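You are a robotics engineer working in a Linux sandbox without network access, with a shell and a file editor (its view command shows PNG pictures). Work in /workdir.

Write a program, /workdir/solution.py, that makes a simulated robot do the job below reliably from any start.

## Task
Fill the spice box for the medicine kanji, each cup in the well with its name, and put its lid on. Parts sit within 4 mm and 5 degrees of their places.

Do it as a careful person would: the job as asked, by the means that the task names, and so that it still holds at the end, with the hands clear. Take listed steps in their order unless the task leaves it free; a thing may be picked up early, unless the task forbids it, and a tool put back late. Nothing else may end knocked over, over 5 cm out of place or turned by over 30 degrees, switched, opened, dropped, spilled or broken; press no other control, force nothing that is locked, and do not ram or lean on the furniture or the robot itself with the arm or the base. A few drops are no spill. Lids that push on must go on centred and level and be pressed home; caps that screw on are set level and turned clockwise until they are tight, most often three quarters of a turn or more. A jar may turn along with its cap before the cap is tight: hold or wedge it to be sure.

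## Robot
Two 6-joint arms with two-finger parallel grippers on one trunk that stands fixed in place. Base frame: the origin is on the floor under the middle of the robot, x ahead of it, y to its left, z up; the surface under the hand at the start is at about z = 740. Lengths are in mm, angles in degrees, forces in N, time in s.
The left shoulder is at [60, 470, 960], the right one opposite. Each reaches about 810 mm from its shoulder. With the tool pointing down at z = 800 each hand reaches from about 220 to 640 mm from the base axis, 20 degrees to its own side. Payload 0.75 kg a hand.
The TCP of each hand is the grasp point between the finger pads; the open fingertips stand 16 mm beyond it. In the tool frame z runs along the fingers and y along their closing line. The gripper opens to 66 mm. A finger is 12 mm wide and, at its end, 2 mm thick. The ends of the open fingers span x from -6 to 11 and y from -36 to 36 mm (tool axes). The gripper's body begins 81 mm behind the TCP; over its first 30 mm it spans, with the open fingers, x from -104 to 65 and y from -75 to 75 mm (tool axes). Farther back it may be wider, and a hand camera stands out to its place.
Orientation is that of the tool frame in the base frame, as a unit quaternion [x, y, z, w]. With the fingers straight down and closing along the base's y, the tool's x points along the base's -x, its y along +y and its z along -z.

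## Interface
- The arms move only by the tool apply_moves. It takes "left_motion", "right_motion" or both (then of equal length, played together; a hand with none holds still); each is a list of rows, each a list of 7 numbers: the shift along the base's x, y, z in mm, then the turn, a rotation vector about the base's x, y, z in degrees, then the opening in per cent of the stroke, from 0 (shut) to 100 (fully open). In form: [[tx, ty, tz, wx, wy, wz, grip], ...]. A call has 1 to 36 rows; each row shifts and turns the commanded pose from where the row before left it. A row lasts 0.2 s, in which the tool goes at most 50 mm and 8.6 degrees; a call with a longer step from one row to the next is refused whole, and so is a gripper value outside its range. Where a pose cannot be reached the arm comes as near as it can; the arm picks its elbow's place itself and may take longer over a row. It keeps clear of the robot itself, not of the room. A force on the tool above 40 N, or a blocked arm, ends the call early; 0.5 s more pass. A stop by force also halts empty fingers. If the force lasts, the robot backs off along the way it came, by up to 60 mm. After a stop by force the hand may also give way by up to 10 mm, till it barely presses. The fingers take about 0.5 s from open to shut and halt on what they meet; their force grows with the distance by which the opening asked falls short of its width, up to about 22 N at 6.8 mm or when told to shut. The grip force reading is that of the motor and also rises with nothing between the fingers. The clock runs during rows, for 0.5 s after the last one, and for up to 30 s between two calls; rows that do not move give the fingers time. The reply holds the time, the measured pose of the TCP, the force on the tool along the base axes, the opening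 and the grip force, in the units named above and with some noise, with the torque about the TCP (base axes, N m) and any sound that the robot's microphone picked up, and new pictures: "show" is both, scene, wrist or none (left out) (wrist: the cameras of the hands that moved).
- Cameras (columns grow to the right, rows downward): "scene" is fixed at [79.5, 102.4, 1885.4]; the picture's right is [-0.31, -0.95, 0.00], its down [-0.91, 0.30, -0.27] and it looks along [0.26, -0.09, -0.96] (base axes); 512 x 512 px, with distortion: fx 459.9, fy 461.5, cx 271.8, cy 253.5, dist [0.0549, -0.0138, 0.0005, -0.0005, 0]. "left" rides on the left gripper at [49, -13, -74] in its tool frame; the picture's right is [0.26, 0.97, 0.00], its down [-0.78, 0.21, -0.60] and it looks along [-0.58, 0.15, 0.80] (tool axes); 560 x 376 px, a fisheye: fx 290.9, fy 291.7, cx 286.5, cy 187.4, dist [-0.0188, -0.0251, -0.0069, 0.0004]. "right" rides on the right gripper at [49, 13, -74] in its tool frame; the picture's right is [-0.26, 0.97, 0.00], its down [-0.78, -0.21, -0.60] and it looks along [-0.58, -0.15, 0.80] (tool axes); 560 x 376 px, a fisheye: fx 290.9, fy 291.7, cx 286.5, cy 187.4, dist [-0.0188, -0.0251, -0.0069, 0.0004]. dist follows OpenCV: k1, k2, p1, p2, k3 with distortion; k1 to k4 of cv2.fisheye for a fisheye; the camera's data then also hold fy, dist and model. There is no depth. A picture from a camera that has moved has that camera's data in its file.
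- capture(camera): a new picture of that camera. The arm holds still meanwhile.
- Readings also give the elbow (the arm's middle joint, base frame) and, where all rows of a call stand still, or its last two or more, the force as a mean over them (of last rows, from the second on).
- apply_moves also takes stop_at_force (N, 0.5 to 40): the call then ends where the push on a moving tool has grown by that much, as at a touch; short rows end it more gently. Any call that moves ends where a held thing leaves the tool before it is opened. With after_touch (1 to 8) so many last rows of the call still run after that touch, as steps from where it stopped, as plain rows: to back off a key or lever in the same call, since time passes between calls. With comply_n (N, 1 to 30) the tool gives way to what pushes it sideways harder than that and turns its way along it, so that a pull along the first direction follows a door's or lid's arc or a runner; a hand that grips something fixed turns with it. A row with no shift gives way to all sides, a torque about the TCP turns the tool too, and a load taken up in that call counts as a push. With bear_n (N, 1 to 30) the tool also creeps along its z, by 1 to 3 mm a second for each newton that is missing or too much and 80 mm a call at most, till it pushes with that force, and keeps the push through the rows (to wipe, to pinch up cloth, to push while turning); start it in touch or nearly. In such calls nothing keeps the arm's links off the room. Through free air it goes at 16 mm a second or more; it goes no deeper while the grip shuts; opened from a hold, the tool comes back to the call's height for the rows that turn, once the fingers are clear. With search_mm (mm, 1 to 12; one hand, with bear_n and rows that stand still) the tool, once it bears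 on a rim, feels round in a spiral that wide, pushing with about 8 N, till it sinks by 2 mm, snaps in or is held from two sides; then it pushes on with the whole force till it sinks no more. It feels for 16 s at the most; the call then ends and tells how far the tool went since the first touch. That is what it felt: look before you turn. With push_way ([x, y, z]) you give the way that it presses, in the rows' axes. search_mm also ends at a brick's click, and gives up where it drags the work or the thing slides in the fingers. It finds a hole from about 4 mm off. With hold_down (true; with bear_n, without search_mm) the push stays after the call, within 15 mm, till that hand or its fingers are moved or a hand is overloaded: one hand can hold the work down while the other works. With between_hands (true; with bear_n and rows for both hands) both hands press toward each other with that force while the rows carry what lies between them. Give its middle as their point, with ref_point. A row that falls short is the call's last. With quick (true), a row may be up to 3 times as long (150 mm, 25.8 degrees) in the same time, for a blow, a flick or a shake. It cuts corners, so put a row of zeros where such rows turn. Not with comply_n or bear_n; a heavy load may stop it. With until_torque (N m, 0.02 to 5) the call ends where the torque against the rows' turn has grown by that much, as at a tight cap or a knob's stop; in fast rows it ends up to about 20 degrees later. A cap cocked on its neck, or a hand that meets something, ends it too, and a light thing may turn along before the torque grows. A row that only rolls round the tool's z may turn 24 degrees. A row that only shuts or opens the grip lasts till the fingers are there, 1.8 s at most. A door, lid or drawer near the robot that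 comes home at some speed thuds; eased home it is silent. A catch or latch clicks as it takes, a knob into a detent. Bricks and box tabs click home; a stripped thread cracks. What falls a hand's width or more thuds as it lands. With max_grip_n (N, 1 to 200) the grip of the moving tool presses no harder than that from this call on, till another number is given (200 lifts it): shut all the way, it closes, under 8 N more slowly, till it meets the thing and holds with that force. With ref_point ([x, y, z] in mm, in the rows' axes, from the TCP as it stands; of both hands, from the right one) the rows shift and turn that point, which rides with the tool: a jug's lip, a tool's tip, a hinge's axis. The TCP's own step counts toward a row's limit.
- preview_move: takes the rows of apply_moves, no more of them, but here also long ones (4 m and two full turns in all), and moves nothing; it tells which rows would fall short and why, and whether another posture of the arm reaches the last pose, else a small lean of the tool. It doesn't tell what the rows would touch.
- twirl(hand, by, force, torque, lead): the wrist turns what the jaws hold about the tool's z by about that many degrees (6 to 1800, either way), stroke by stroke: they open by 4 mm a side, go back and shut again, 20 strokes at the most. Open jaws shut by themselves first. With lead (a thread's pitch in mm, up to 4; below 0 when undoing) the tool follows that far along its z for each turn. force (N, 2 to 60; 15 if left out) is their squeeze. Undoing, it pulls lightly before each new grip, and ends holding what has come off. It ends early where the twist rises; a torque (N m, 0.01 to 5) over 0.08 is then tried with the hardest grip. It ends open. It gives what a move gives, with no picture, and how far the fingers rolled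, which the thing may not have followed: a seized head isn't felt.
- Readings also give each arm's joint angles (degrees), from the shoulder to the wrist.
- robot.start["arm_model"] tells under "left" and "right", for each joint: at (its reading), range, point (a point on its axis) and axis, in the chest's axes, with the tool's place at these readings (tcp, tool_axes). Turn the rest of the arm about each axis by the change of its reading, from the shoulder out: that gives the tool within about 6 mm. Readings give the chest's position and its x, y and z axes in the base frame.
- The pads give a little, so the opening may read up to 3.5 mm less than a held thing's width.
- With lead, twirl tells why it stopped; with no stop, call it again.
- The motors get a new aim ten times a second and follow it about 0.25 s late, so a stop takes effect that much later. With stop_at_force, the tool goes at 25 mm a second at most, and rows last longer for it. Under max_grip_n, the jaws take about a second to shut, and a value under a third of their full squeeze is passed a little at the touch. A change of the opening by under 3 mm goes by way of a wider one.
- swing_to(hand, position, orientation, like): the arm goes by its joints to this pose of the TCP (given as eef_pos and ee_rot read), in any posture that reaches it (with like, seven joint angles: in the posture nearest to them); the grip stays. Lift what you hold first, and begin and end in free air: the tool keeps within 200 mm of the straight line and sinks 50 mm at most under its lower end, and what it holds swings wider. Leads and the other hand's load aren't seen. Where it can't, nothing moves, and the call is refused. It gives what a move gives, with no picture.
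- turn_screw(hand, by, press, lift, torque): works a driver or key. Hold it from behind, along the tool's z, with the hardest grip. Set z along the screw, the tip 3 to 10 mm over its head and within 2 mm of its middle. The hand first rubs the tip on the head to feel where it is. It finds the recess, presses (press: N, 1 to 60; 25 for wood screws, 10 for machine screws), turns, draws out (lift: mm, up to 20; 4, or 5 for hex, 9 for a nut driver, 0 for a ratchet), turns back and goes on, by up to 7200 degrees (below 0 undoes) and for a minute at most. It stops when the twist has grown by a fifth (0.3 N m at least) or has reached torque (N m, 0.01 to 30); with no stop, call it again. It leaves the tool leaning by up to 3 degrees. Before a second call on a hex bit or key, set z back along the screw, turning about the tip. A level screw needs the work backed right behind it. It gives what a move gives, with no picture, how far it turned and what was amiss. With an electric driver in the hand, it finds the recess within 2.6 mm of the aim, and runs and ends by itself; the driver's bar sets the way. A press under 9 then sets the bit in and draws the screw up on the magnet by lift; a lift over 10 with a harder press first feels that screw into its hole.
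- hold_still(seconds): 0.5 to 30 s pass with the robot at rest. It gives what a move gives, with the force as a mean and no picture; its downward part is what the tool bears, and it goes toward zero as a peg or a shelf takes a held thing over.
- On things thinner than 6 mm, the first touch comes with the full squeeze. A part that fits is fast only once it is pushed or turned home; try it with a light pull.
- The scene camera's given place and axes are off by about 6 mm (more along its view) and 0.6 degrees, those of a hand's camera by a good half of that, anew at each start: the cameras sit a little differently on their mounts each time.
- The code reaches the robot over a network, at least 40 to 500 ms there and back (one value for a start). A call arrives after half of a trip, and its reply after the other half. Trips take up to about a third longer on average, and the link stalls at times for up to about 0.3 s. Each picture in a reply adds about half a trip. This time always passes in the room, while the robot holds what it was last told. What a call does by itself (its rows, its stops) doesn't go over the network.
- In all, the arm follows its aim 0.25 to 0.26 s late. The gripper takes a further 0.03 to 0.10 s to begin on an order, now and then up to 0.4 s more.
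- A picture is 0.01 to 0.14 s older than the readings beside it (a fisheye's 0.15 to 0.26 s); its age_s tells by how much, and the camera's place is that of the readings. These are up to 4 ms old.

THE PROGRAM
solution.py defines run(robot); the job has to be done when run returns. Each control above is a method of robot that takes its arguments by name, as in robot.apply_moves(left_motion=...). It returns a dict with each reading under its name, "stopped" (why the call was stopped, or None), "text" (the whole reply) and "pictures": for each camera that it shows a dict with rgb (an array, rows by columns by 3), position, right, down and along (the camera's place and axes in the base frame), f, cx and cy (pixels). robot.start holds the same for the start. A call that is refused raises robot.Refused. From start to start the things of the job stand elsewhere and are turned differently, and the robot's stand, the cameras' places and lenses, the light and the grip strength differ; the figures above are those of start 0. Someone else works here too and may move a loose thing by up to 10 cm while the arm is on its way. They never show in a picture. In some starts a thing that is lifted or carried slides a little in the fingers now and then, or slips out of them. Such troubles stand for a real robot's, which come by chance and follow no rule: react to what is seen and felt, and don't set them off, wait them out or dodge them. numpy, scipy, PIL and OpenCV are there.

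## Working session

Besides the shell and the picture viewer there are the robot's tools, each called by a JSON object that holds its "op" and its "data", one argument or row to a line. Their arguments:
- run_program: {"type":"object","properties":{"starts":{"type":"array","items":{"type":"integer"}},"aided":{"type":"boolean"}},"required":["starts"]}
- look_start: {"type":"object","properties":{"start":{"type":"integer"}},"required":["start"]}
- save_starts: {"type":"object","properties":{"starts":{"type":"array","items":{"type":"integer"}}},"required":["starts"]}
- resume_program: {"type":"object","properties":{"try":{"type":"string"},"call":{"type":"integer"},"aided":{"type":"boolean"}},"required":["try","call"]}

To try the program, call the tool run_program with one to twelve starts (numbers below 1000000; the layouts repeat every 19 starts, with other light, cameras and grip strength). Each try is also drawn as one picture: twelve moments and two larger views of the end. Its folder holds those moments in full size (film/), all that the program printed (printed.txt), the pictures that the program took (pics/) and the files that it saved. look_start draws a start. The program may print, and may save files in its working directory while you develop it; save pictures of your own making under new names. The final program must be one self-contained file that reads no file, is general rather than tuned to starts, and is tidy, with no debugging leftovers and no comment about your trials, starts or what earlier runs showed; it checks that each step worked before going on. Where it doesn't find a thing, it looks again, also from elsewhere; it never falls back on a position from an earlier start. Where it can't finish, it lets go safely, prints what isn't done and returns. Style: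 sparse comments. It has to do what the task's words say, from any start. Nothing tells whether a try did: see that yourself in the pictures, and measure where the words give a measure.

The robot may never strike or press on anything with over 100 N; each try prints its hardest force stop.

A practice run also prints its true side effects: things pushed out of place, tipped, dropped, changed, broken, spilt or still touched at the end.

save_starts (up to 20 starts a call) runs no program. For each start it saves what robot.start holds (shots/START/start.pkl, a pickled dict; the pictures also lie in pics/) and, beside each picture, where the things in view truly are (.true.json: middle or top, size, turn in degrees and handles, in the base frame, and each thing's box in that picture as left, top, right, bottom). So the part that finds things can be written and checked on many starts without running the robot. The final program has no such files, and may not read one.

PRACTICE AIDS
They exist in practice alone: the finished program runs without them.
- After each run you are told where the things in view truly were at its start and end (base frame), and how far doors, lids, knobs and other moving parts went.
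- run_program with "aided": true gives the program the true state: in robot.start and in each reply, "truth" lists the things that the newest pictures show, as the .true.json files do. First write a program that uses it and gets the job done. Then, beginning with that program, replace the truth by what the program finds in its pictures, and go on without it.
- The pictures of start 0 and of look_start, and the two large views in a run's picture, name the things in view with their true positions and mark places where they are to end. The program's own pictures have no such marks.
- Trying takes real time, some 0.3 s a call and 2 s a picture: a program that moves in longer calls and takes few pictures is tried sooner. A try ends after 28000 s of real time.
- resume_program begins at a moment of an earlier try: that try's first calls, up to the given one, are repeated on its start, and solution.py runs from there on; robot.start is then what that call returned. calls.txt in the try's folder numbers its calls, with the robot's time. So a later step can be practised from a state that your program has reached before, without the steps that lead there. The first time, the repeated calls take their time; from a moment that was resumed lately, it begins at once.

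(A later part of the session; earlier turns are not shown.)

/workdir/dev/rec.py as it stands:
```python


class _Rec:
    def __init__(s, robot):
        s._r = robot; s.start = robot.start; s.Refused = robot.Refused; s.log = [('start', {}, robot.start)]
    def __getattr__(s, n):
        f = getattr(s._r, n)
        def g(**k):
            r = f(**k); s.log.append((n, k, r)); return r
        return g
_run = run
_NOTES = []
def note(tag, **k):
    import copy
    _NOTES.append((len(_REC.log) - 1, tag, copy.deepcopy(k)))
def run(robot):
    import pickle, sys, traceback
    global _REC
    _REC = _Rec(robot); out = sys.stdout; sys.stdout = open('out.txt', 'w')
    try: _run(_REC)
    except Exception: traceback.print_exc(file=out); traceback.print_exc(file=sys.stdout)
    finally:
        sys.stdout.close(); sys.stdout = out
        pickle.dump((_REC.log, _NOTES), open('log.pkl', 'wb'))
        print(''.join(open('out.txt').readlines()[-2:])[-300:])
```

View /workdir/v/a.png

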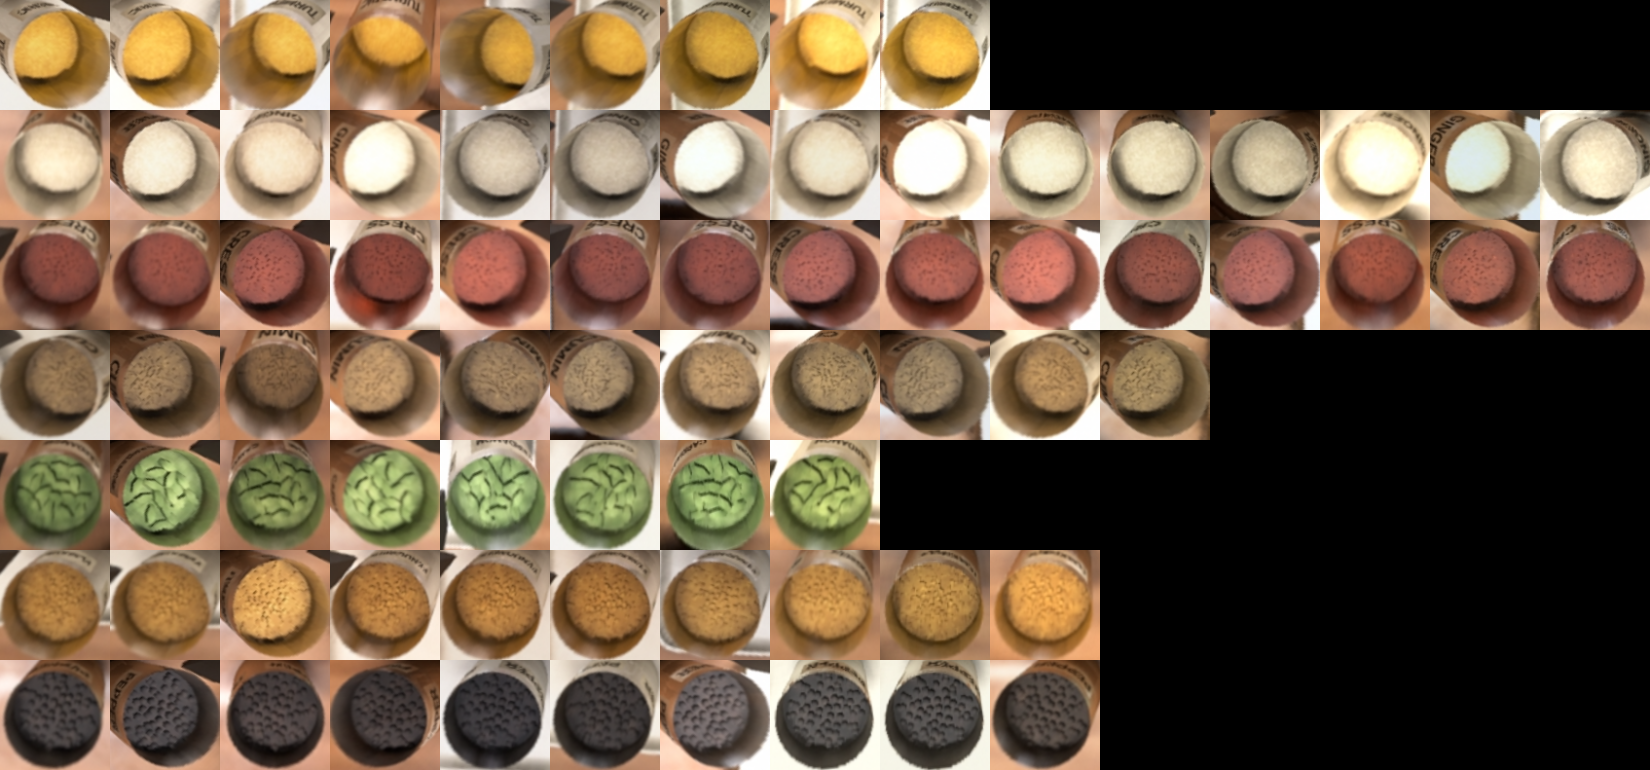

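```bash
cd /workdir; wc -l src/*.py; cat dev/mk.sh; cat src/a_head.py; cat src/c_arm.py
```

```text
   95 src/a_head.py
  253 src/b_view.py
  203 src/c_arm.py
   62 src/d_world.py
  375 src/e_job.py
  988 total
#!/bin/bash
# usage: mk.sh extra.py...
cd /workdir; cat src/[a-y]_*.py "$@" > dev/lib.py; cat dev/lib.py dev/rec.py > solution.py; python3 -m py_compile solution.py
"""Fill the spice box: each cup into the well with its name, then the lid."""
from collections import namedtuple

import cv2
import numpy as np
from scipy import ndimage
from scipy.optimize import least_squares, linear_sum_assignment
from scipy.spatial.transform import Rotation

UP = np.array([0.0, 0.0, 1.0])
TABLE = 740.0

# Shapes in mm. The box's frame has its origin in the middle of its top face.
BOX_TOP, BOX_R, STEP_R, STEP_H = TABLE + 40, 108.0, 99.0, 10.0
WELL_R, WELL_DEPTH, WELL_PITCH, CHAMFER, LABEL_R = 26.1, 27.0, 68.0, 1.5, 23.8
CUP_R, CUP_H, CUP_WALL = 24.4, 46.0, 0.8
LID_H, GROOVE_R, KNOB, KNOB_AXES = 38.5, 79.2, 60.0 * UP, np.array([14.3, 14.3, 10.3])
CUP_TOP, SEATED = TABLE + CUP_H + 2, CUP_H - WELL_DEPTH
OPEN, CLEAR, FRONT = 66.0, TABLE + 128, 540.0
FINGER = np.array([[-22.0, 5.2, -45], [-2.0, 0.2, 15.5], [7.8, 0.6, 16.6], [16.3, 18.3, -25]])

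# The leaflet's order: the middle well, then the others clockwise.
ORDER = ["turmeric", "ginger", "cress", "cumin", "cardamom", "fenugreek", "pepper"]
WELLS = np.array([[0.0, 0.0, 0.0]] + [[WELL_PITCH * np.cos(a), -WELL_PITCH * np.sin(a), 0.0]
                                      for a in np.arange(6) * np.pi / 3])
DOT = np.array([-7.4, 4.0, -WELL_DEPTH])
SPICES = {"turmeric": (232, 187, 80), "ginger": (238, 230, 208), "cress": (170, 98, 85), "cumin": (155, 126, 92),
          "cardamom": (153, 177, 111), "fenugreek": (224, 175, 102), "pepper": (80, 74, 74),
          "chilli": (232, 95, 88), "mustard": (112, 91, 88)}
CASTS = np.array([[red, 0, blue] for red in np.arange(-7, 8) * 0.02 for blue in np.arange(-5, 6) * 0.035])

Fit = namedtuple("Fit", "pos rot quality cov")
Shot = namedtuple("Shot", "picture joints width")


class Trouble(Exception):
    """A step failed."""


# ---------------------------------------------------------------- geometry

def norm(v):
    return np.linalg.norm(v, axis=-1)


def unit(v):
    return v / (norm(v)[..., None] + 1e-12)


def turn(degrees):
    return Rotation.from_rotvec(degrees, degrees=True).as_matrix()


def turned(rot):
    return Rotation.from_matrix(rot).as_rotvec(degrees=True)


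def heading(v):
    return np.degrees(np.arctan2(v[1], v[0]))


def at_height(point, z):
    return np.array([point[0], point[1], z], float)


def level(rot):
    return turn(UP * heading(rot[:, 0]))


def hand_rot(yaw, lean):
    """The fingers point down and lean towards yaw; they close along a level line."""
    return turn(UP * yaw) @ turn([0, -lean, 0]) @ np.diag([-1.0, 1.0, -1.0])


def level_grid(centre, half, step):
    ticks = np.arange(-half, half + 1e-6, step)
    return centre + np.stack(np.meshgrid(ticks, ticks, [0.0], indexing="ij"), -1)[:, :, 0]


def circle(centre, radius, n=48):
    """Points of a level circle with their tangents, as n rows of six."""
    a = np.arange(n) * 2 * np.pi / n
    out = np.stack([np.cos(a), np.sin(a), 0 * a], 1)
    return np.hstack([centre + radius * out, np.cross(UP, out)])


def segment(a, b, n):
    u = (np.arange(n)[:, None] + 0.5) / n
    return np.hstack([a + u * (b - a), np.tile(unit(b - a), (n, 1))])


def cylinder(top, radius, height, rot=np.eye(3)):
    rings = [circle(-UP * depth, radius, 24)[:, :3] for depth in (0, height / 2, height)]
    return np.vstack(rings) @ rot.T + top


# ---------------------------------------------------------------- arms

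class Arm:
    """One arm. Poses are true ones: the readings corrected by what its camera has shown."""

    JOINTS = [0, 1, 3, 4, 5, 6]
    PLAY = np.array([0.2, 0.55, 0.35, 0, 0, 0])
    NOTICE = np.array([0.1, 0.3, 0.5, 0, 0, 0])

    def __init__(self, robot, name):
        self.robot, self.name, self.side = robot, name, 1 if name == "left" else -1
        model, chest = robot.start["arm_model"][name], np.array(robot.start["chest position"])
        self.rest, self.limits = np.array(model["at"])[self.JOINTS], np.array(model["range"])[self.JOINTS]
        self.axes = unit(np.array(model["axis"])[self.JOINTS])
        self.pivots = np.array(model["point"])[self.JOINTS] + chest
        self.rest_pos, self.rest_rot = np.array(model["tcp"]) + chest, turn(turned(np.array(model["tool_axes"]).T))
        self.shoulder = self.pivots[1]
        self.span = norm(np.diff(self.pivots[[1, 2, 4]], axis=0)).sum()
        self.wrist = (self.rest_pos - self.pivots[4]) @ self.rest_rot
        self.camera, self.offsets = np.array([49.0, -13.0 * self.side, -74.0]), np.zeros(6)
        self.mount_shift, self.mount_rot = np.zeros(3), np.eye(3)
        self.way, self.grip, self.parked = np.ones(6), 100.0, False
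        self.cast_costs = norm(CASTS / 0.07) ** 2
        self.read(robot.start)

    def forward(self, joints):
        rot, shift, axes, pivots = np.eye(3), np.zeros(3), [], []
        for axis, pivot, joint in zip(self.axes, self.pivots, turn(self.axes * (joints - self.rest)[:, None])):
            axes.append(rot @ axis)
            pivots.append(rot @ pivot + shift)
            rot, shift = rot @ joint, rot @ (pivot - joint @ pivot) + shift
        return rot @ self.rest_pos + shift, rot @ self.rest_rot, np.array(axes), np.array(pivots)

    def inverse(self, pos, rot, joints):
        for _ in range(40):
            here, facing, axes, pivots = self.forward(joints)
            miss = np.r_[pos - here, 3 * turned(rot @ facing.T)]
            if abs(miss).max() < 0.005:
                break
            jac = np.vstack([np.radians(np.cross(axes, here - pivots)).T, 3 * axes.T])
            step = np.linalg.solve(jac.T @ jac + 1e-3 * np.eye(6), jac.T @ miss)
            joints = joints + step / max(1, abs(step).max() / 20)
        return joints

    def spare_reach(self, pos, rot):
        return self.span - norm(pos - rot @ self.wrist - self.shoulder)

    def bearing(self, point):
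        return heading(point[:2] - self.shoulder[:2])

    def read(self, reply):
        self.reply, self.width = reply, reply[self.name + "_width"]
        rot = Rotation.from_quat(reply[self.name + "_ee_rot"]).as_matrix()
        seed = np.array(reply[self.name + "_joint angles"])[self.JOINTS]
        self.joints = self.inverse(np.array(reply[self.name + "_eef_pos"]), rot, seed)

    @property
    def pos(self):
        return self.forward(self.joints + self.offsets)[0]

    @property
    def rot(self):
        return self.forward(self.joints + self.offsets)[1]

    def drive(self, path, still=1, show="none", **options):
        """Follow joint angles row by row; a joint that turns back is first sent across its friction."""
        last, commands = self.joints, [self.joints + self.way * self.PLAY]
        for joints in path:
            back = (last - joints) * self.way > self.NOTICE
            self.way = np.where(back, -self.way, self.way)
            last = np.where((joints - last) * self.way > 0, joints, last)
            commands.append(joints + self.way * self.PLAY)
        poses, rows = [self.forward(command)[:2] for command in commands], []
        for (pos0, rot0), (pos1, rot1) in zip(poses, poses[1:]):
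            step = np.r_[pos1 - pos0, turned(rot1 @ rot0.T)]
            n = int(max(norm(step[:3]) / 49, norm(step[3:]) / 8.5)) + 1
            rows += [[*map(float, step / n), self.grip]] * n
        rows += [[0.0] * 6 + [self.grip]] * still
        while rows:
            part, rows = rows[:36], rows[36:]
            self.read(self.robot.apply_moves(**{self.name + "_motion": part}, show="none" if rows else show, **options))
            if self.reply["stopped"]:
                raise Trouble(f"the {self.name} arm {self.reply['stopped']}")

    def move(self, *poses, step=40.0, **options):
        """Go in straight lines through poses (place, turn)."""
        here, facing, path = self.pos, self.rot, [self.joints + self.offsets]
        for pos, rot in poses:
            twist = turned(rot @ facing.T)
            n = int(np.ceil(max(norm(pos - here) / step, norm(twist) / 7) - 1e-6))
            for u in np.arange(1, n + 1) / n:
                path.append(self.inverse(here + u * (pos - here), turn(u * twist) @ facing, path[-1]))
            here, facing = pos, rot
        self.drive(np.array(path)[1:] - self.offsets, **options)

    def route(self, pos, rot):
        """Poses that lead to this one over the things on the table, and in front of the tall ones behind."""
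        start, end = (at_height(point, max(point[2], CLEAR)) for point in (self.pos, pos))
        poses = [(start, self.rot), (end, rot), (pos, rot)]
        if abs(start[1] - end[1]) > 100:
            poses[1:1] = [(np.r_[FRONT, point[1:]], facing) for point, facing in poses[:2] if point[0] > FRONT]
        return poses

    def reaches(self, pos, rot):
        """Whether the elbow and the wrist both stay bent at this pose."""
        wrist = pos - rot @ self.wrist - self.shoulder
        upper, lower = norm(np.diff(self.pivots[[1, 2, 4]], axis=0))
        bend = np.arccos(min((wrist @ wrist + lower ** 2 - upper ** 2) / (2 * lower * norm(wrist)), 1))
        forearm = turn(np.degrees(bend) * unit(np.cross(UP, wrist))) @ unit(wrist)
        return self.spare_reach(at_height(pos, CLEAR), rot) > 12 and np.cross(forearm, rot[:, 2]) @ unit(np.cross(UP, wrist)) > 0.38

    def above(self, goal, height):
        """A point of the slanted line down to goal along which no big joint turns back."""
        out = unit(at_height(goal - self.shoulder, 0))
        return goal + height * (UP + 0.12 * out + 0.15 * self.side * np.cross(UP, out))

    def come_down(self, goal, rot, heights):
        for height in heights:
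            self.move((self.above(goal, height), rot), step=12)

    def set_grip(self, width, **options):
        self.grip = float(np.clip(100 * width / OPEN, 0, 100))
        self.drive([], still=2, **options)

    def viewpoint(self, target, swing, lean, distance, slant=24):
        """A pose in reach from which the camera has target slant degrees off the fingers' line."""
        sight = distance * turn([0, -slant, 0])[:, 2]
        for lean in np.arange(lean, max(lean, 44) + 1, 2):
            rot = hand_rot(self.bearing(target) + swing, lean)
            pos = target - rot @ (self.camera + sight)
            if self.spare_reach(pos, rot) > 15:
                break
        return pos, rot

    def swung(self, pose, angle):
        """A pose turned about the arm's first axis."""
        return turn(UP * angle) @ (pose[0] - self.shoulder) + self.shoulder, turn(UP * angle) @ pose[1]

    def shoot(self, *poses, **options):
        self.move(*poses, still=2 if poses else 1, show="wrist", **options)
        return Shot(self.reply["pictures"][self.name], self.joints, self.width)

    def look(self, *poses, **options):
        return self.view(self.shoot(*poses, **options))

    def camera_error(self, joints, offsets, mount_rot):
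        """The turn and shift from where the camera is said to be to where it is."""
        pos, rot = self.forward(joints)[:2]
        true_pos, true_rot = self.forward(joints + offsets)[:2]
        change = true_rot @ mount_rot @ rot.T
        return change, true_pos + true_rot @ self.mount_shift - change @ pos

    def view(self, shot):
        view = View(shot.picture)
        change, shift = self.camera_error(shot.joints, self.offsets, self.mount_rot)
        view.pos, view.rot = change @ view.pos + shift, change @ view.rot
        pos, rot = self.forward(shot.joints + self.offsets)[:2]
        for hull in finger_hulls(shot.width):
            view.hide(hull @ rot.T + pos)
        return view

    def find_mount(self, shots):
        """Find how the camera sits from the open fingers, which stay dark in all its pictures."""
        light = np.sort([shot.picture["rgb"].max(2) for shot in shots], 0)[-2:].mean(0)
        view = View(dict(shots[0].picture, rgb=np.dstack([np.clip(light, 60, 170)] * 3)))
        pos, rot = self.forward(shots[0].joints)[:2]
        view.pos, view.rot = (view.pos - pos) @ rot, rot.T @ view.rot
        model, ticks = finger_edges(OPEN), np.arange(-10.0, 11.0)
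        shifts = np.stack(np.meshgrid(ticks, ticks, ticks), -1).reshape(-1, 3)
        uv, normals = view.project(model[:, :3] + shifts[:, None]), view.outline(model[:, :3], model[:, 3:])[1]
        sides = [sample(view.tones[..., 0], uv + way * normals).sum(1) for way in (2.5, -2.5)]
        best = shifts[abs(sides[0] - sides[1]).argmax()]
        fit = view.fit(lambda eye: model, best, np.eye(3), [4] * 3 + [0.3] * 3)
        self.mount_shift, self.mount_rot = -fit.pos @ fit.rot, fit.rot.T
        return fit.quality > 0.7

    def sighting(self, shot, fit):
        """A fit of the box as the uncorrected readings place it, with its weights."""
        change, shift = self.camera_error(shot.joints, self.offsets, self.mount_rot)
        cov = fit.cov + np.diag([0.5] * 3 + [0.15] * 3) ** 2
        return shot.joints, (fit.pos - shift) @ change, change.T @ fit.rot, np.linalg.cholesky(np.linalg.inv(cov)).T

    def calibrate(self, sightings):
        """Fit the joints' offsets so that all sightings show one level box; returns its pose and the worst miss."""
        def poses(x):
            for joints, pos, rot, weights in sightings:
                change, shift = self.camera_error(joints, x[:6], self.mount_rot)
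                yield change @ pos + shift, change @ rot, weights

        def misses(x):
            rows = []
            for pos, rot, weights in poses(x):
                wells = np.round((heading(rot[:, 0]) - x[8]) / 60)
                twist = turned(rot @ turn(-UP * (x[8] + 60 * wells)))
                rows.append(weights @ np.r_[pos - at_height(x[6:8], BOX_TOP), twist])
            return np.concatenate(rows + [x[:6] / [0.8, 0.8, 0.8, 2, 2, 3]])

        pos, rot, _ = next(poses(self.offsets))
        fit = least_squares(misses, np.r_[self.offsets, pos[:2], heading(rot[:, 0])], max_nfev=12)
        self.offsets = fit.x[:6]
        return at_height(fit.x[6:8], BOX_TOP), turn(UP * fit.x[8]), abs(fit.fun[:-6]).max()
```

```bash
cd /workdir; cat src/b_view.py
```

```text
# ---------------------------------------------------------------- pictures

def sample(image, uv):
    """The image's values at pixel places of any shape."""
    flat = uv.reshape(-1, 2).astype(np.float32)
    rows = np.pad(flat, ((0, -len(flat) % 256), (0, 0))).reshape(-1, 256, 2)
    values = cv2.remap(image, rows, None, cv2.INTER_LINEAR)
    return values.reshape(-1, *image.shape[2:])[:len(flat)].reshape(uv.shape[:-1] + image.shape[2:])


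class View:
    """A picture with its camera, and a mask of the pixels that may be used."""

    def __init__(self, picture):
        self.rgb = picture["rgb"].astype(np.float32)
        self.pos = np.array(picture["position"], float)
        self.rot = turn(turned(np.array([picture["right"], picture["down"], picture["along"]]).T))
        self.focal = np.array([picture["f"], picture["fy"]])
        self.centre = np.array([picture["cx"], picture["cy"]])
        self.dist = np.array(picture["dist"])
        self.fisheye = picture["model"] == "fisheye"
        root = np.sqrt(self.rgb / 255 + 0.02)
        red, green, blue = root.transpose(2, 0, 1)
        self.tones = cv2.GaussianBlur(np.dstack([root.mean(2), 2.5 * (red - green), 2 * (green - blue)]), (0, 0), 0.7)
        self.free = np.zeros(self.rgb.shape[:2], np.float32)
        self.free[2:-2, 2:-2] = 1
        if self.fisheye:
            rows, cols = np.indices(self.free.shape)
            self.free[np.hypot(cols - self.centre[0], rows - self.centre[1]) > 0.95 * self.focal[0]] = 0

    def project(self, points):
        p, k = (points - self.pos) @ self.rot, self.dist
        if self.fisheye:
            r = norm(p[..., :2]) + 1e-9
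            angle = np.minimum(np.arctan2(r, p[..., 2]), 1.35)
            bent = angle * np.polyval([k[3], k[2], k[1], k[0], 1], angle ** 2)
            return p[..., :2] * (bent / r)[..., None] * self.focal + self.centre
        x, y = np.moveaxis(np.clip(p[..., :2] / np.maximum(p[..., 2:], 1), -1.2, 1.2), -1, 0)
        r2 = x * x + y * y
        gain = np.polyval([k[4], k[1], k[0], 1], r2)
        return np.stack([x * gain + 2 * k[2] * x * y + k[3] * (r2 + 2 * x * x),
                         y * gain + 2 * k[3] * x * y + k[2] * (r2 + 2 * y * y)], -1) * self.focal + self.centre

    def hide(self, points, margin=3):
        hull = cv2.convexHull(np.round(self.project(points)).astype(np.int32))
        cv2.fillConvexPoly(self.free, hull, 0)
        cv2.polylines(self.free, [hull], True, 0, 2 * margin)

    def sees(self, points):
        return sample(self.free, self.project(points)) > 0.99

    def outline(self, points, tangents):
        """Where a contour lies in the picture, and its normals there."""
        uv = self.project(points)
        along = unit(self.project(points + 0.1 * tangents) - uv)
        return uv, np.stack([along[..., 1], -along[..., 0]], -1)

    def edges(self, uv, normals, reach):
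        """The best edge within reach along each normal, with a weight."""
        steps = np.arange(-reach - 1, reach + 1.01, 0.5)
        line = uv[:, None] + steps[:, None] * normals[:, None]
        tones, free = sample(self.tones, line), sample(self.free, line) > 0.99
        slope = norm(tones[:, 2:] - tones[:, :-2]) * (free[:, 2:] & free[:, :-2])
        before, here, after, steps = slope[:, :-2], slope[:, 1:-1], slope[:, 2:], steps[2:-2]
        peak = (here > before) & (here >= after) & (before > 0) & (after > 0)
        merit = peak * np.sqrt(here) * np.exp(-0.8 * (steps / reach) ** 2)
        best = np.arange(len(uv)), merit.argmax(1)
        a, b, c = before[best], here[best], after[best]
        shift = steps[best[1]] + np.clip(0.25 * (a - c) / np.minimum(a - 2 * b + c, -1e-9), -0.5, 0.5)
        return uv + shift[:, None] * normals, peak[best] * np.clip(b / 0.04, 0, 1)

    def fit(self, contour, pos, rot, spread, reaches=(6, 4, 3, 2, 2), least=25):
        """Fit a body's pose to the picture's edges.

        contour(eye) gives its visible edges as seen from eye, in its own frame; spread is how far
        the pose may be off (mm and degrees). The quality is the share of the edges in view that fit.
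        """
        prior, total = np.diag(1.0 / np.square(spread)), np.zeros(6)
        for reach in reaches:
            model = contour((self.pos - pos) @ rot)
            uv, normals = self.outline(model[:, :3] @ rot.T + pos, model[:, 3:] @ rot.T)
            found, weight = self.edges(uv, normals, reach)
            for _ in range(4):
                arms = model[:, :3] @ rot.T
                uv = self.project(arms + pos)
                miss = ((found - uv) * normals).sum(1)
                shift = ((self.project(arms + pos + 0.01 * np.eye(3)[:, None]) - uv) * normals).sum(2).T / 0.01
                jac = np.hstack([shift, np.radians(np.cross(arms, shift))])
                trust = weight / (1 + (miss / max(0.6, reach / 4)) ** 2) * 0.5
                cov = np.linalg.inv(jac.T * trust @ jac + prior)
                step = cov @ (jac.T @ (trust * miss) - prior @ total)
                pos, rot, total = pos + step[:3], turn(step[3:]) @ rot, total + step
        visible = (sample(self.free, uv) > 0.99).sum()
        return Fit(pos, rot, (weight * (abs(miss) < 1.0)).sum() / max(visible, least), cov)

    def rings(self, grid, radius):
        """How well a ring of this radius matches the edges round each cell of a grid."""
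        uv, radius = self.project(grid), radius / norm(grid[0, 1] - grid[0, 0])
        tones = cv2.GaussianBlur(sample(self.tones, uv), (0, 0), 0.8)
        free = cv2.erode(sample(self.free, uv), np.ones((3, 3))) > 0.99
        gx, gy = np.gradient(tones, axis=(0, 1))
        xx, xy, yy = (gx * gx).sum(2), (gx * gy).sum(2), (gy * gy).sum(2)
        gain = free / (xx + yy + 0.015 ** 2)
        ticks = np.arange(-int(radius) - 3, int(radius) + 4)
        x, y = np.meshgrid(ticks, ticks, indexing="ij")
        ring, angle = np.exp(-0.5 * (np.hypot(x, y) - radius) ** 2), 2 * np.arctan2(y, x)
        return sum(cv2.filter2D(part * gain, -1, ring * wave / ring.sum(), borderType=cv2.BORDER_CONSTANT)
                   for part, wave in ((xx - yy, np.cos(angle)), (2 * xy, np.sin(angle))))


def finger_edges(width):
    parts = []
    for side in (1, -1):
        corners = (FINGER + [0, width / 2, 0]) * [1, side, 1]
        parts += [segment(corners[i], corners[i + 1], n) * np.repeat([1, side], 3)
                  for i, n in enumerate((30, 6, 24))]
    return np.vstack(parts)


def finger_hulls(width):
    blade = np.vstack([FINGER[1:3], [[-30, 7.2, -70], [20.4, 27, -45], [20, 5, -45], [0, 32, -70]]])
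    root = np.array([[x, y, z] for x, z in ((19, -38), (27, -47), (30, -60), (20, -75), (-15, -70))
                     for y in (5, 29)])
    for side in (1, -1):
        for corners in (blade, root):
            corners = (corners + [0, width / 2, 0]) * [1, side, 1]
            yield np.vstack([corners, ((corners[:, None] + corners) / 2).reshape(-1, 3)])


def rim_edges(eye, n=72):
    """A cup's rim; on the near side its inner edge shows. A cup's frame lies in the middle of its mouth."""
    rim = circle(np.zeros(3), CUP_R, n)
    near = rim[:, :3] @ eye > CUP_R ** 2
    rim[near, :3] *= 1 - CUP_WALL / CUP_R * (eye[2] > 0)
    return rim[near | (eye[2] > 0)]


def wall_edges(eye, radius, top, bottom, n):
    """The two sides and the visible foot of an upright cylinder."""
    foot = circle(bottom * UP, radius, n)
    parts = [foot[(foot[:, :2] @ eye[:2] > radius ** 2) | (eye[2] < bottom)]]
    if norm(eye[:2]) > 1.2 * radius:
        for way in (1, -1):
            side = turn(UP * (heading(eye) + way * np.degrees(np.arccos(radius / norm(eye[:2])))))[:, 0] * radius
            parts.append(segment(side + (bottom + 2) * UP, side + (top - 2) * UP, 12))
    return np.vstack(parts)


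def cup_edges(eye):
    return np.vstack([rim_edges(eye), wall_edges(eye, CUP_R, 0, 0.8 - CUP_H, 72)])


def lid_edges(eye):
    """The lid's frame lies in the middle of its lower rim."""
    sight = (eye - KNOB) / KNOB_AXES
    across = unit(np.cross(sight, [1.0, 0.01, 0]))
    knob = circle(UP / norm(sight), np.sqrt(1 - norm(sight) ** -2), 32).reshape(-1, 3)
    knob = (knob @ [across, np.cross(unit(sight), across), unit(sight)] * KNOB_AXES).reshape(-1, 6) + np.r_[KNOB, 0, 0, 0]
    top = circle(LID_H * UP, BOX_R - 1.2, 96)
    return np.vstack([knob, circle((LID_H + 2) * UP, GROOVE_R, 96), top[top[:, :2] @ eye[:2] < BOX_R ** 2],
                      wall_edges(eye, BOX_R, LID_H, 0, 96)])


def box_edges(eye, cups=None):
    """The mouths and labels of the empty wells, and the rims of the cups (well: top) in the others."""
    cups, parts = cups or {}, [np.zeros((0, 6))]
    for well in np.delete(WELLS, list(cups), 0):
        mouth = circle(well - UP * CHAMFER, WELL_R)
        out = unit(mouth[:, :3] - (well - UP * CHAMFER))
        masked = ((eye - mouth[:, :3]) * (out - UP)).sum(1) > 0
        mouth[masked, :3] += CHAMFER * (out[masked] + UP)
        label = circle(well - UP * WELL_DEPTH, LABEL_R, 24)
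        crossing = label[:, :3] + (eye - label[:, :3]) * WELL_DEPTH / (eye[2] + WELL_DEPTH)
        parts += [mouth, label[norm(crossing - well) < WELL_R - 3]]
    edges = np.vstack(parts)
    for top in cups.values():
        rays = eye - edges[:, :3]
        for height in (SEATED / 2, SEATED):
            passing = edges[:, :3] + rays * (height - edges[:, 2:3]) / rays[:, 2:]
            clear = norm((passing - top)[:, :2]) > CUP_R + 2
            edges, rays = edges[clear], rays[clear]
    return np.vstack([edges] + [rim_edges(eye - top, 36) + np.r_[top, 0, 0, 0] for top in cups.values()])


def search_box(view, near, half, yaws=range(0, 60, 3), filled=(), pitches=(0,)):
    """The best match of the seven wells, or of the cups in them, within half of near."""
    step, best = 1.5, (-1.0, None, None)
    for pitch in pitches:
        nod = turn(pitch * unit(np.cross(near - view.pos, UP)))
        grid = (level_grid(at_height(near, BOX_TOP), half + BOX_R, step) - view.pos) @ nod.T + view.pos
        mouths = cv2.dilate(view.rings(grid, WELL_R), np.ones((3, 3)))
        rims = cv2.dilate(view.rings(grid + SEATED * UP, CUP_R), np.ones((3, 3))) if filled else None
        for yaw in yaws:
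            cells = WELLS @ turn(UP * yaw).T / step
            score = sum(cv2.warpAffine(rims if i in filled else mouths, np.float32([[1, 0, -col], [0, 1, -row]]),
                                       mouths.shape) for i, (row, col, _) in enumerate(cells)) / len(WELLS)
            cell = np.unravel_index(score.argmax(), score.shape)
            if score[cell] > best[0]:
                best = score[cell], grid[cell], nod @ turn(UP * yaw)
    return best


def label_match(view, pos, rot):
    """How well the wells' dots show the spices' colours if the box lies so."""
    eye, match = (view.pos - pos) @ rot, 0.0
    for well, name in zip(WELLS, ORDER):
        colours = []
        for radii in ((2, 5), (10,)):
            points = np.vstack([circle(well + DOT, radius, 16)[:, :3] for radius in radii])
            crossing = points + (eye - points) * WELL_DEPTH / (eye[2] + WELL_DEPTH)
            points = points[norm(crossing - well) < WELL_R - 2] @ rot.T + pos
            points = points[view.sees(points)] if len(points) else points
            if len(points) > 7:
                colours.append(np.log(np.median(sample(view.rgb, view.project(points)), 0) + 10))
        if len(colours) == 2:
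            seen, wanted = colours[0] - colours[1], np.log(np.array(SPICES[name]) / 245)
            seen, wanted = seen - 0.7 * seen.mean(), wanted - 0.7 * wanted.mean()
            match += (seen @ unit(wanted) - 2 * norm(np.cross(seen, unit(wanted)))) / (norm(seen) + 0.1)
    return match


def search_cup(view, near, half):
    """The best fit of a standing cup's rim within half of near."""
    grid = level_grid(near, half + CUP_R + 5, 1.0)
    score = view.rings(grid, CUP_R) * (norm(grid - near) < half)
    top = grid[np.unravel_index(score.argmax(), score.shape)]
    return view.fit(rim_edges, top, np.eye(3), [4, 4, 4, 0.7, 0.7, 0.1], (5, 4, 3, 2, 2))


def search_lid(view, near, half):
    """The best fit of the lid, lying flat, within half of near."""
    grid = level_grid(near + LID_H * UP, half + BOX_R + 10, 2.0)
    score = view.rings(grid, BOX_R - 1) + view.rings(grid + 2 * UP, GROOVE_R) + view.rings(grid + KNOB - LID_H * UP, KNOB_AXES[0])
    score, fits = cv2.blur(score, (3, 3)) * (norm(grid - near - LID_H * UP) < half), []
    for _ in range(3):
        middle = grid[np.unravel_index(score.argmax(), score.shape)]
        fits.append(view.fit(lid_edges, middle - LID_H * UP, np.eye(3), [6, 6, 4, 1, 1, 0.1], (8, 6, 4, 3, 2, 2), 120))
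        score[norm(grid - middle) < 10] = 0
    return max(fits, key=lambda fit: fit.quality)


def spice_costs(view, top):
    """How badly a cup's colour fits each spice under each colour cast; None where it is hidden."""
    disc = np.vstack([circle(top - 7 * UP, radius, 16)[:, :3] for radius in (3, 6, 9, 12)])
    pixels = sample(view.rgb, view.project(disc))[view.sees(disc)]
    if len(pixels) < 30:
        return None
    gains = np.arange(-0.6, 0.7, 0.04)
    wanted = np.log(list(SPICES.values())) + CASTS[:, None] + gains[:, None, None, None]
    red, green, blue = np.moveaxis(np.minimum(wanted, np.log(254)) - np.log(np.median(pixels, 0) + 1), -1, 0)
    costs = ((red - green) / 0.035) ** 2 + ((blue - green) / 0.07) ** 2 + (green / 0.04) ** 2
    return np.minimum((costs + (gains[:, None, None] / 0.2) ** 2).min(0), 40)
```

```bash
cd /workdir; cat src/d_world.py; cat dev/rec.py; cat dev/ld.py
```

```text
# ---------------------------------------------------------------- finding things

def name_cups(costs, scores, names, cast_costs):
    """Match the cups seen to names by colour. Returns name: index, and how badly each colour cast fits."""
    columns, totals, matches = [list(SPICES).index(name) for name in names], [], []
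    for cast in range(len(CASTS)):
        cost = costs[:, cast, columns].T + 30 * np.clip(0.65 - scores, 0, 1)
        cost = np.hstack([cost, np.full((len(names), len(names)), 16.0)])
        rows, cols = linear_sum_assignment(cost)
        totals.append(cast_costs[cast] + cost[rows, cols].sum())
        matches.append({names[row]: col for row, col in zip(rows, cols) if col < len(scores)})
    return matches[np.argmin(totals)], np.array(totals) - min(totals)


def spot_cups(views, box):
    """Place, colour costs and score of whatever looks like a standing cup in several views."""
    grid = level_grid(np.array([480.0, 290.0, CUP_TOP]), 375, 1.5)
    maps, weights = [], []
    for view in views:
        seen = cv2.blur(view.sees(grid).astype(np.float32), (35, 35))
        maps.append(view.rings(grid, CUP_R))
        weights.append((seen > 0.7) * seen * ((view.pos[2] - CUP_TOP) / norm(grid - view.pos)) ** 3)
    score = sum(cv2.dilate(rings, np.ones((7, 7))) * weight for rings, weight in zip(maps, weights))
    score = cv2.blur(score / (sum(weights) + 0.03), (5, 5)) * (norm(grid - at_height(box, CUP_TOP)) > BOX_R + 15)
    found = []
    while score.max() > 0.33 and len(found) < 16:
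        row, col = np.unravel_index(score.argmax(), score.shape)
        patch, seen = np.s_[max(row - 5, 0):row + 6, max(col - 5, 0):col + 6], []
        for view, rings, weight in zip(views, maps, weights):
            top = grid[patch].reshape(-1, 3)[rings[patch].argmax()]
            trust, costs = weight[row, col] * max(rings[patch].max(), 0) ** 2, spice_costs(view, top)
            if trust > 0 and costs is not None:
                seen.append((top, costs, trust))
        if seen:
            tops, costs, trusts = zip(*seen)
            found.append((np.average(tops, 0, trusts), np.average(costs, 0, trusts), score[row, col]))
        score[norm(grid - grid[row, col]) < 1.7 * CUP_R] = 0
    return found


def flat_places(views, cups):
    """A grid of places, and at each the height of the bare table or tray if a cup could stand there."""
    grid = level_grid(np.array([400.0, 0.0, TABLE + 2]), 240, 3.0)
    wood, tray = np.zeros((2, *grid.shape[:2]))
    for view in views:
        free = view.free.copy()
        for top in cups:
            view.hide(cylinder(top, CUP_R + 4, CUP_H))
        red, green, blue = np.moveaxis(sample(view.rgb, view.project(grid)), -1, 0)
        seen, view.free = view.sees(grid), free
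        wood += seen & (red > 1.15 * green) & (green > 1.15 * blue) & (red > 90)
        tray += seen & (red < 1.15 * green) & (red < 1.35 * blue) & (green > 130)
    wood, tray = (wood > 0) & (wood >= tray / 2), tray > 2 * wood
    for top in cups:
        under = norm(grid - at_height(top, grid[0, 0, 2])) < CUP_R + 14
        around = ndimage.binary_dilation(under, iterations=3) & ~under
        (tray if tray[around].sum() > wood[around].sum() else wood)[under] = True
    rooms = [3.0 * ndimage.distance_transform_edt(ndimage.binary_closing(kind, iterations=2)) for kind in (wood, tray)]
    grid[..., 2] = np.where(rooms[1] > rooms[0], TABLE + 4, TABLE)
    return grid.reshape(-1, 3), np.maximum(rooms[0], rooms[1] - 8).ravel() - CUP_R



class _Rec:
    def __init__(s, robot):
        s._r = robot; s.start = robot.start; s.Refused = robot.Refused; s.log = [('start', {}, robot.start)]
    def __getattr__(s, n):
        f = getattr(s._r, n)
        def g(**k):
            r = f(**k); s.log.append((n, k, r)); return r
        return g
_run = run
_NOTES = []
def note(tag, **k):
    import copy
    _NOTES.append((len(_REC.log) - 1, tag, copy.deepcopy(k)))
def run(robot):
    import pickle, sys, traceback
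    global _REC
    _REC = _Rec(robot); out = sys.stdout; sys.stdout = open('out.txt', 'w')
    try: _run(_REC)
    except Exception: traceback.print_exc(file=out); traceback.print_exc(file=sys.stdout)
    finally:
        sys.stdout.close(); sys.stdout = out
        pickle.dump((_REC.log, _NOTES), open('log.pkl', 'wb'))
        print(''.join(open('out.txt').readlines()[-2:])[-300:])
import sys; sys.path.insert(0,'/workdir/dev')
from lib import *; from mont import mont; import pickle,types,time
np.set_printoptions(precision=2,suppress=True,linewidth=200)
def bgr(v):
    im=v.rgb if hasattr(v,'rgb') else v['rgb']
    return np.ascontiguousarray(im[...,::-1]).astype(np.uint8)
def flip(im): return np.ascontiguousarray(im[::-1,::-1])
def draw(im,v,P,col=(0,255,0),s=1):
    for u in v.project(P[:,:3]): cv2.circle(im,tuple(np.round(((u+0.5)*s-0.5)*16).astype(int).tolist()),10,col,-1,cv2.LINE_AA,4)
class Run:
    def __init__(s,d):
        s.log,s.notes=pickle.load(open(d+'/log.pkl','rb')); s.arms={}; s.cal={}
        for h in('left','right'):
            a=Arm(types.SimpleNamespace(start=s.log[0][2]),h); a.drive=lambda *x,**k:True; s.arms[h]=a
        for i,tag,k in s.notes:
            if tag=='calibrated':
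                a=s.arms[k['arm']]; a.offsets,a.mount_shift,a.mount_rot=k['offsets'].copy(),k['mount_shift'],k['mount_rot']; s.cal[k['arm']]=k
    def truth(s,i):
        T={}
        for n,k,r in s.log[:i+1]:
            if isinstance(r,dict): T.update({t['name']:t for t in r.get('truth',[])})
        return T
    def untwist(s):
        b=np.array(s.truth(3)['spice box']['centre'])
        for h,k in s.cal.items():
            a=s.arms[h]; d=a.bearing(b)-a.bearing(k['box']); a.offsets[0]+=d*a.axes[0][2]
            k['box']=turn(UP*d)@(k['box']-a.shoulder)+a.shoulder; k['yaw']+=d
    def view(s,i,h=None):
        r=s.log[i][2]; h=h or [c for c in r['pictures'] if c!='scene'][0]; return s.arms[h].view(s.shot(i,h))
    def shot(s,i,h):
        r=s.log[i][2]; a=s.arms[h]; a.read(r); return Shot(r['pictures'][h],a.joints,a.width)
    def tagged(s,tag): return [(i,k) for i,t,k in s.notes if t==tag]
```

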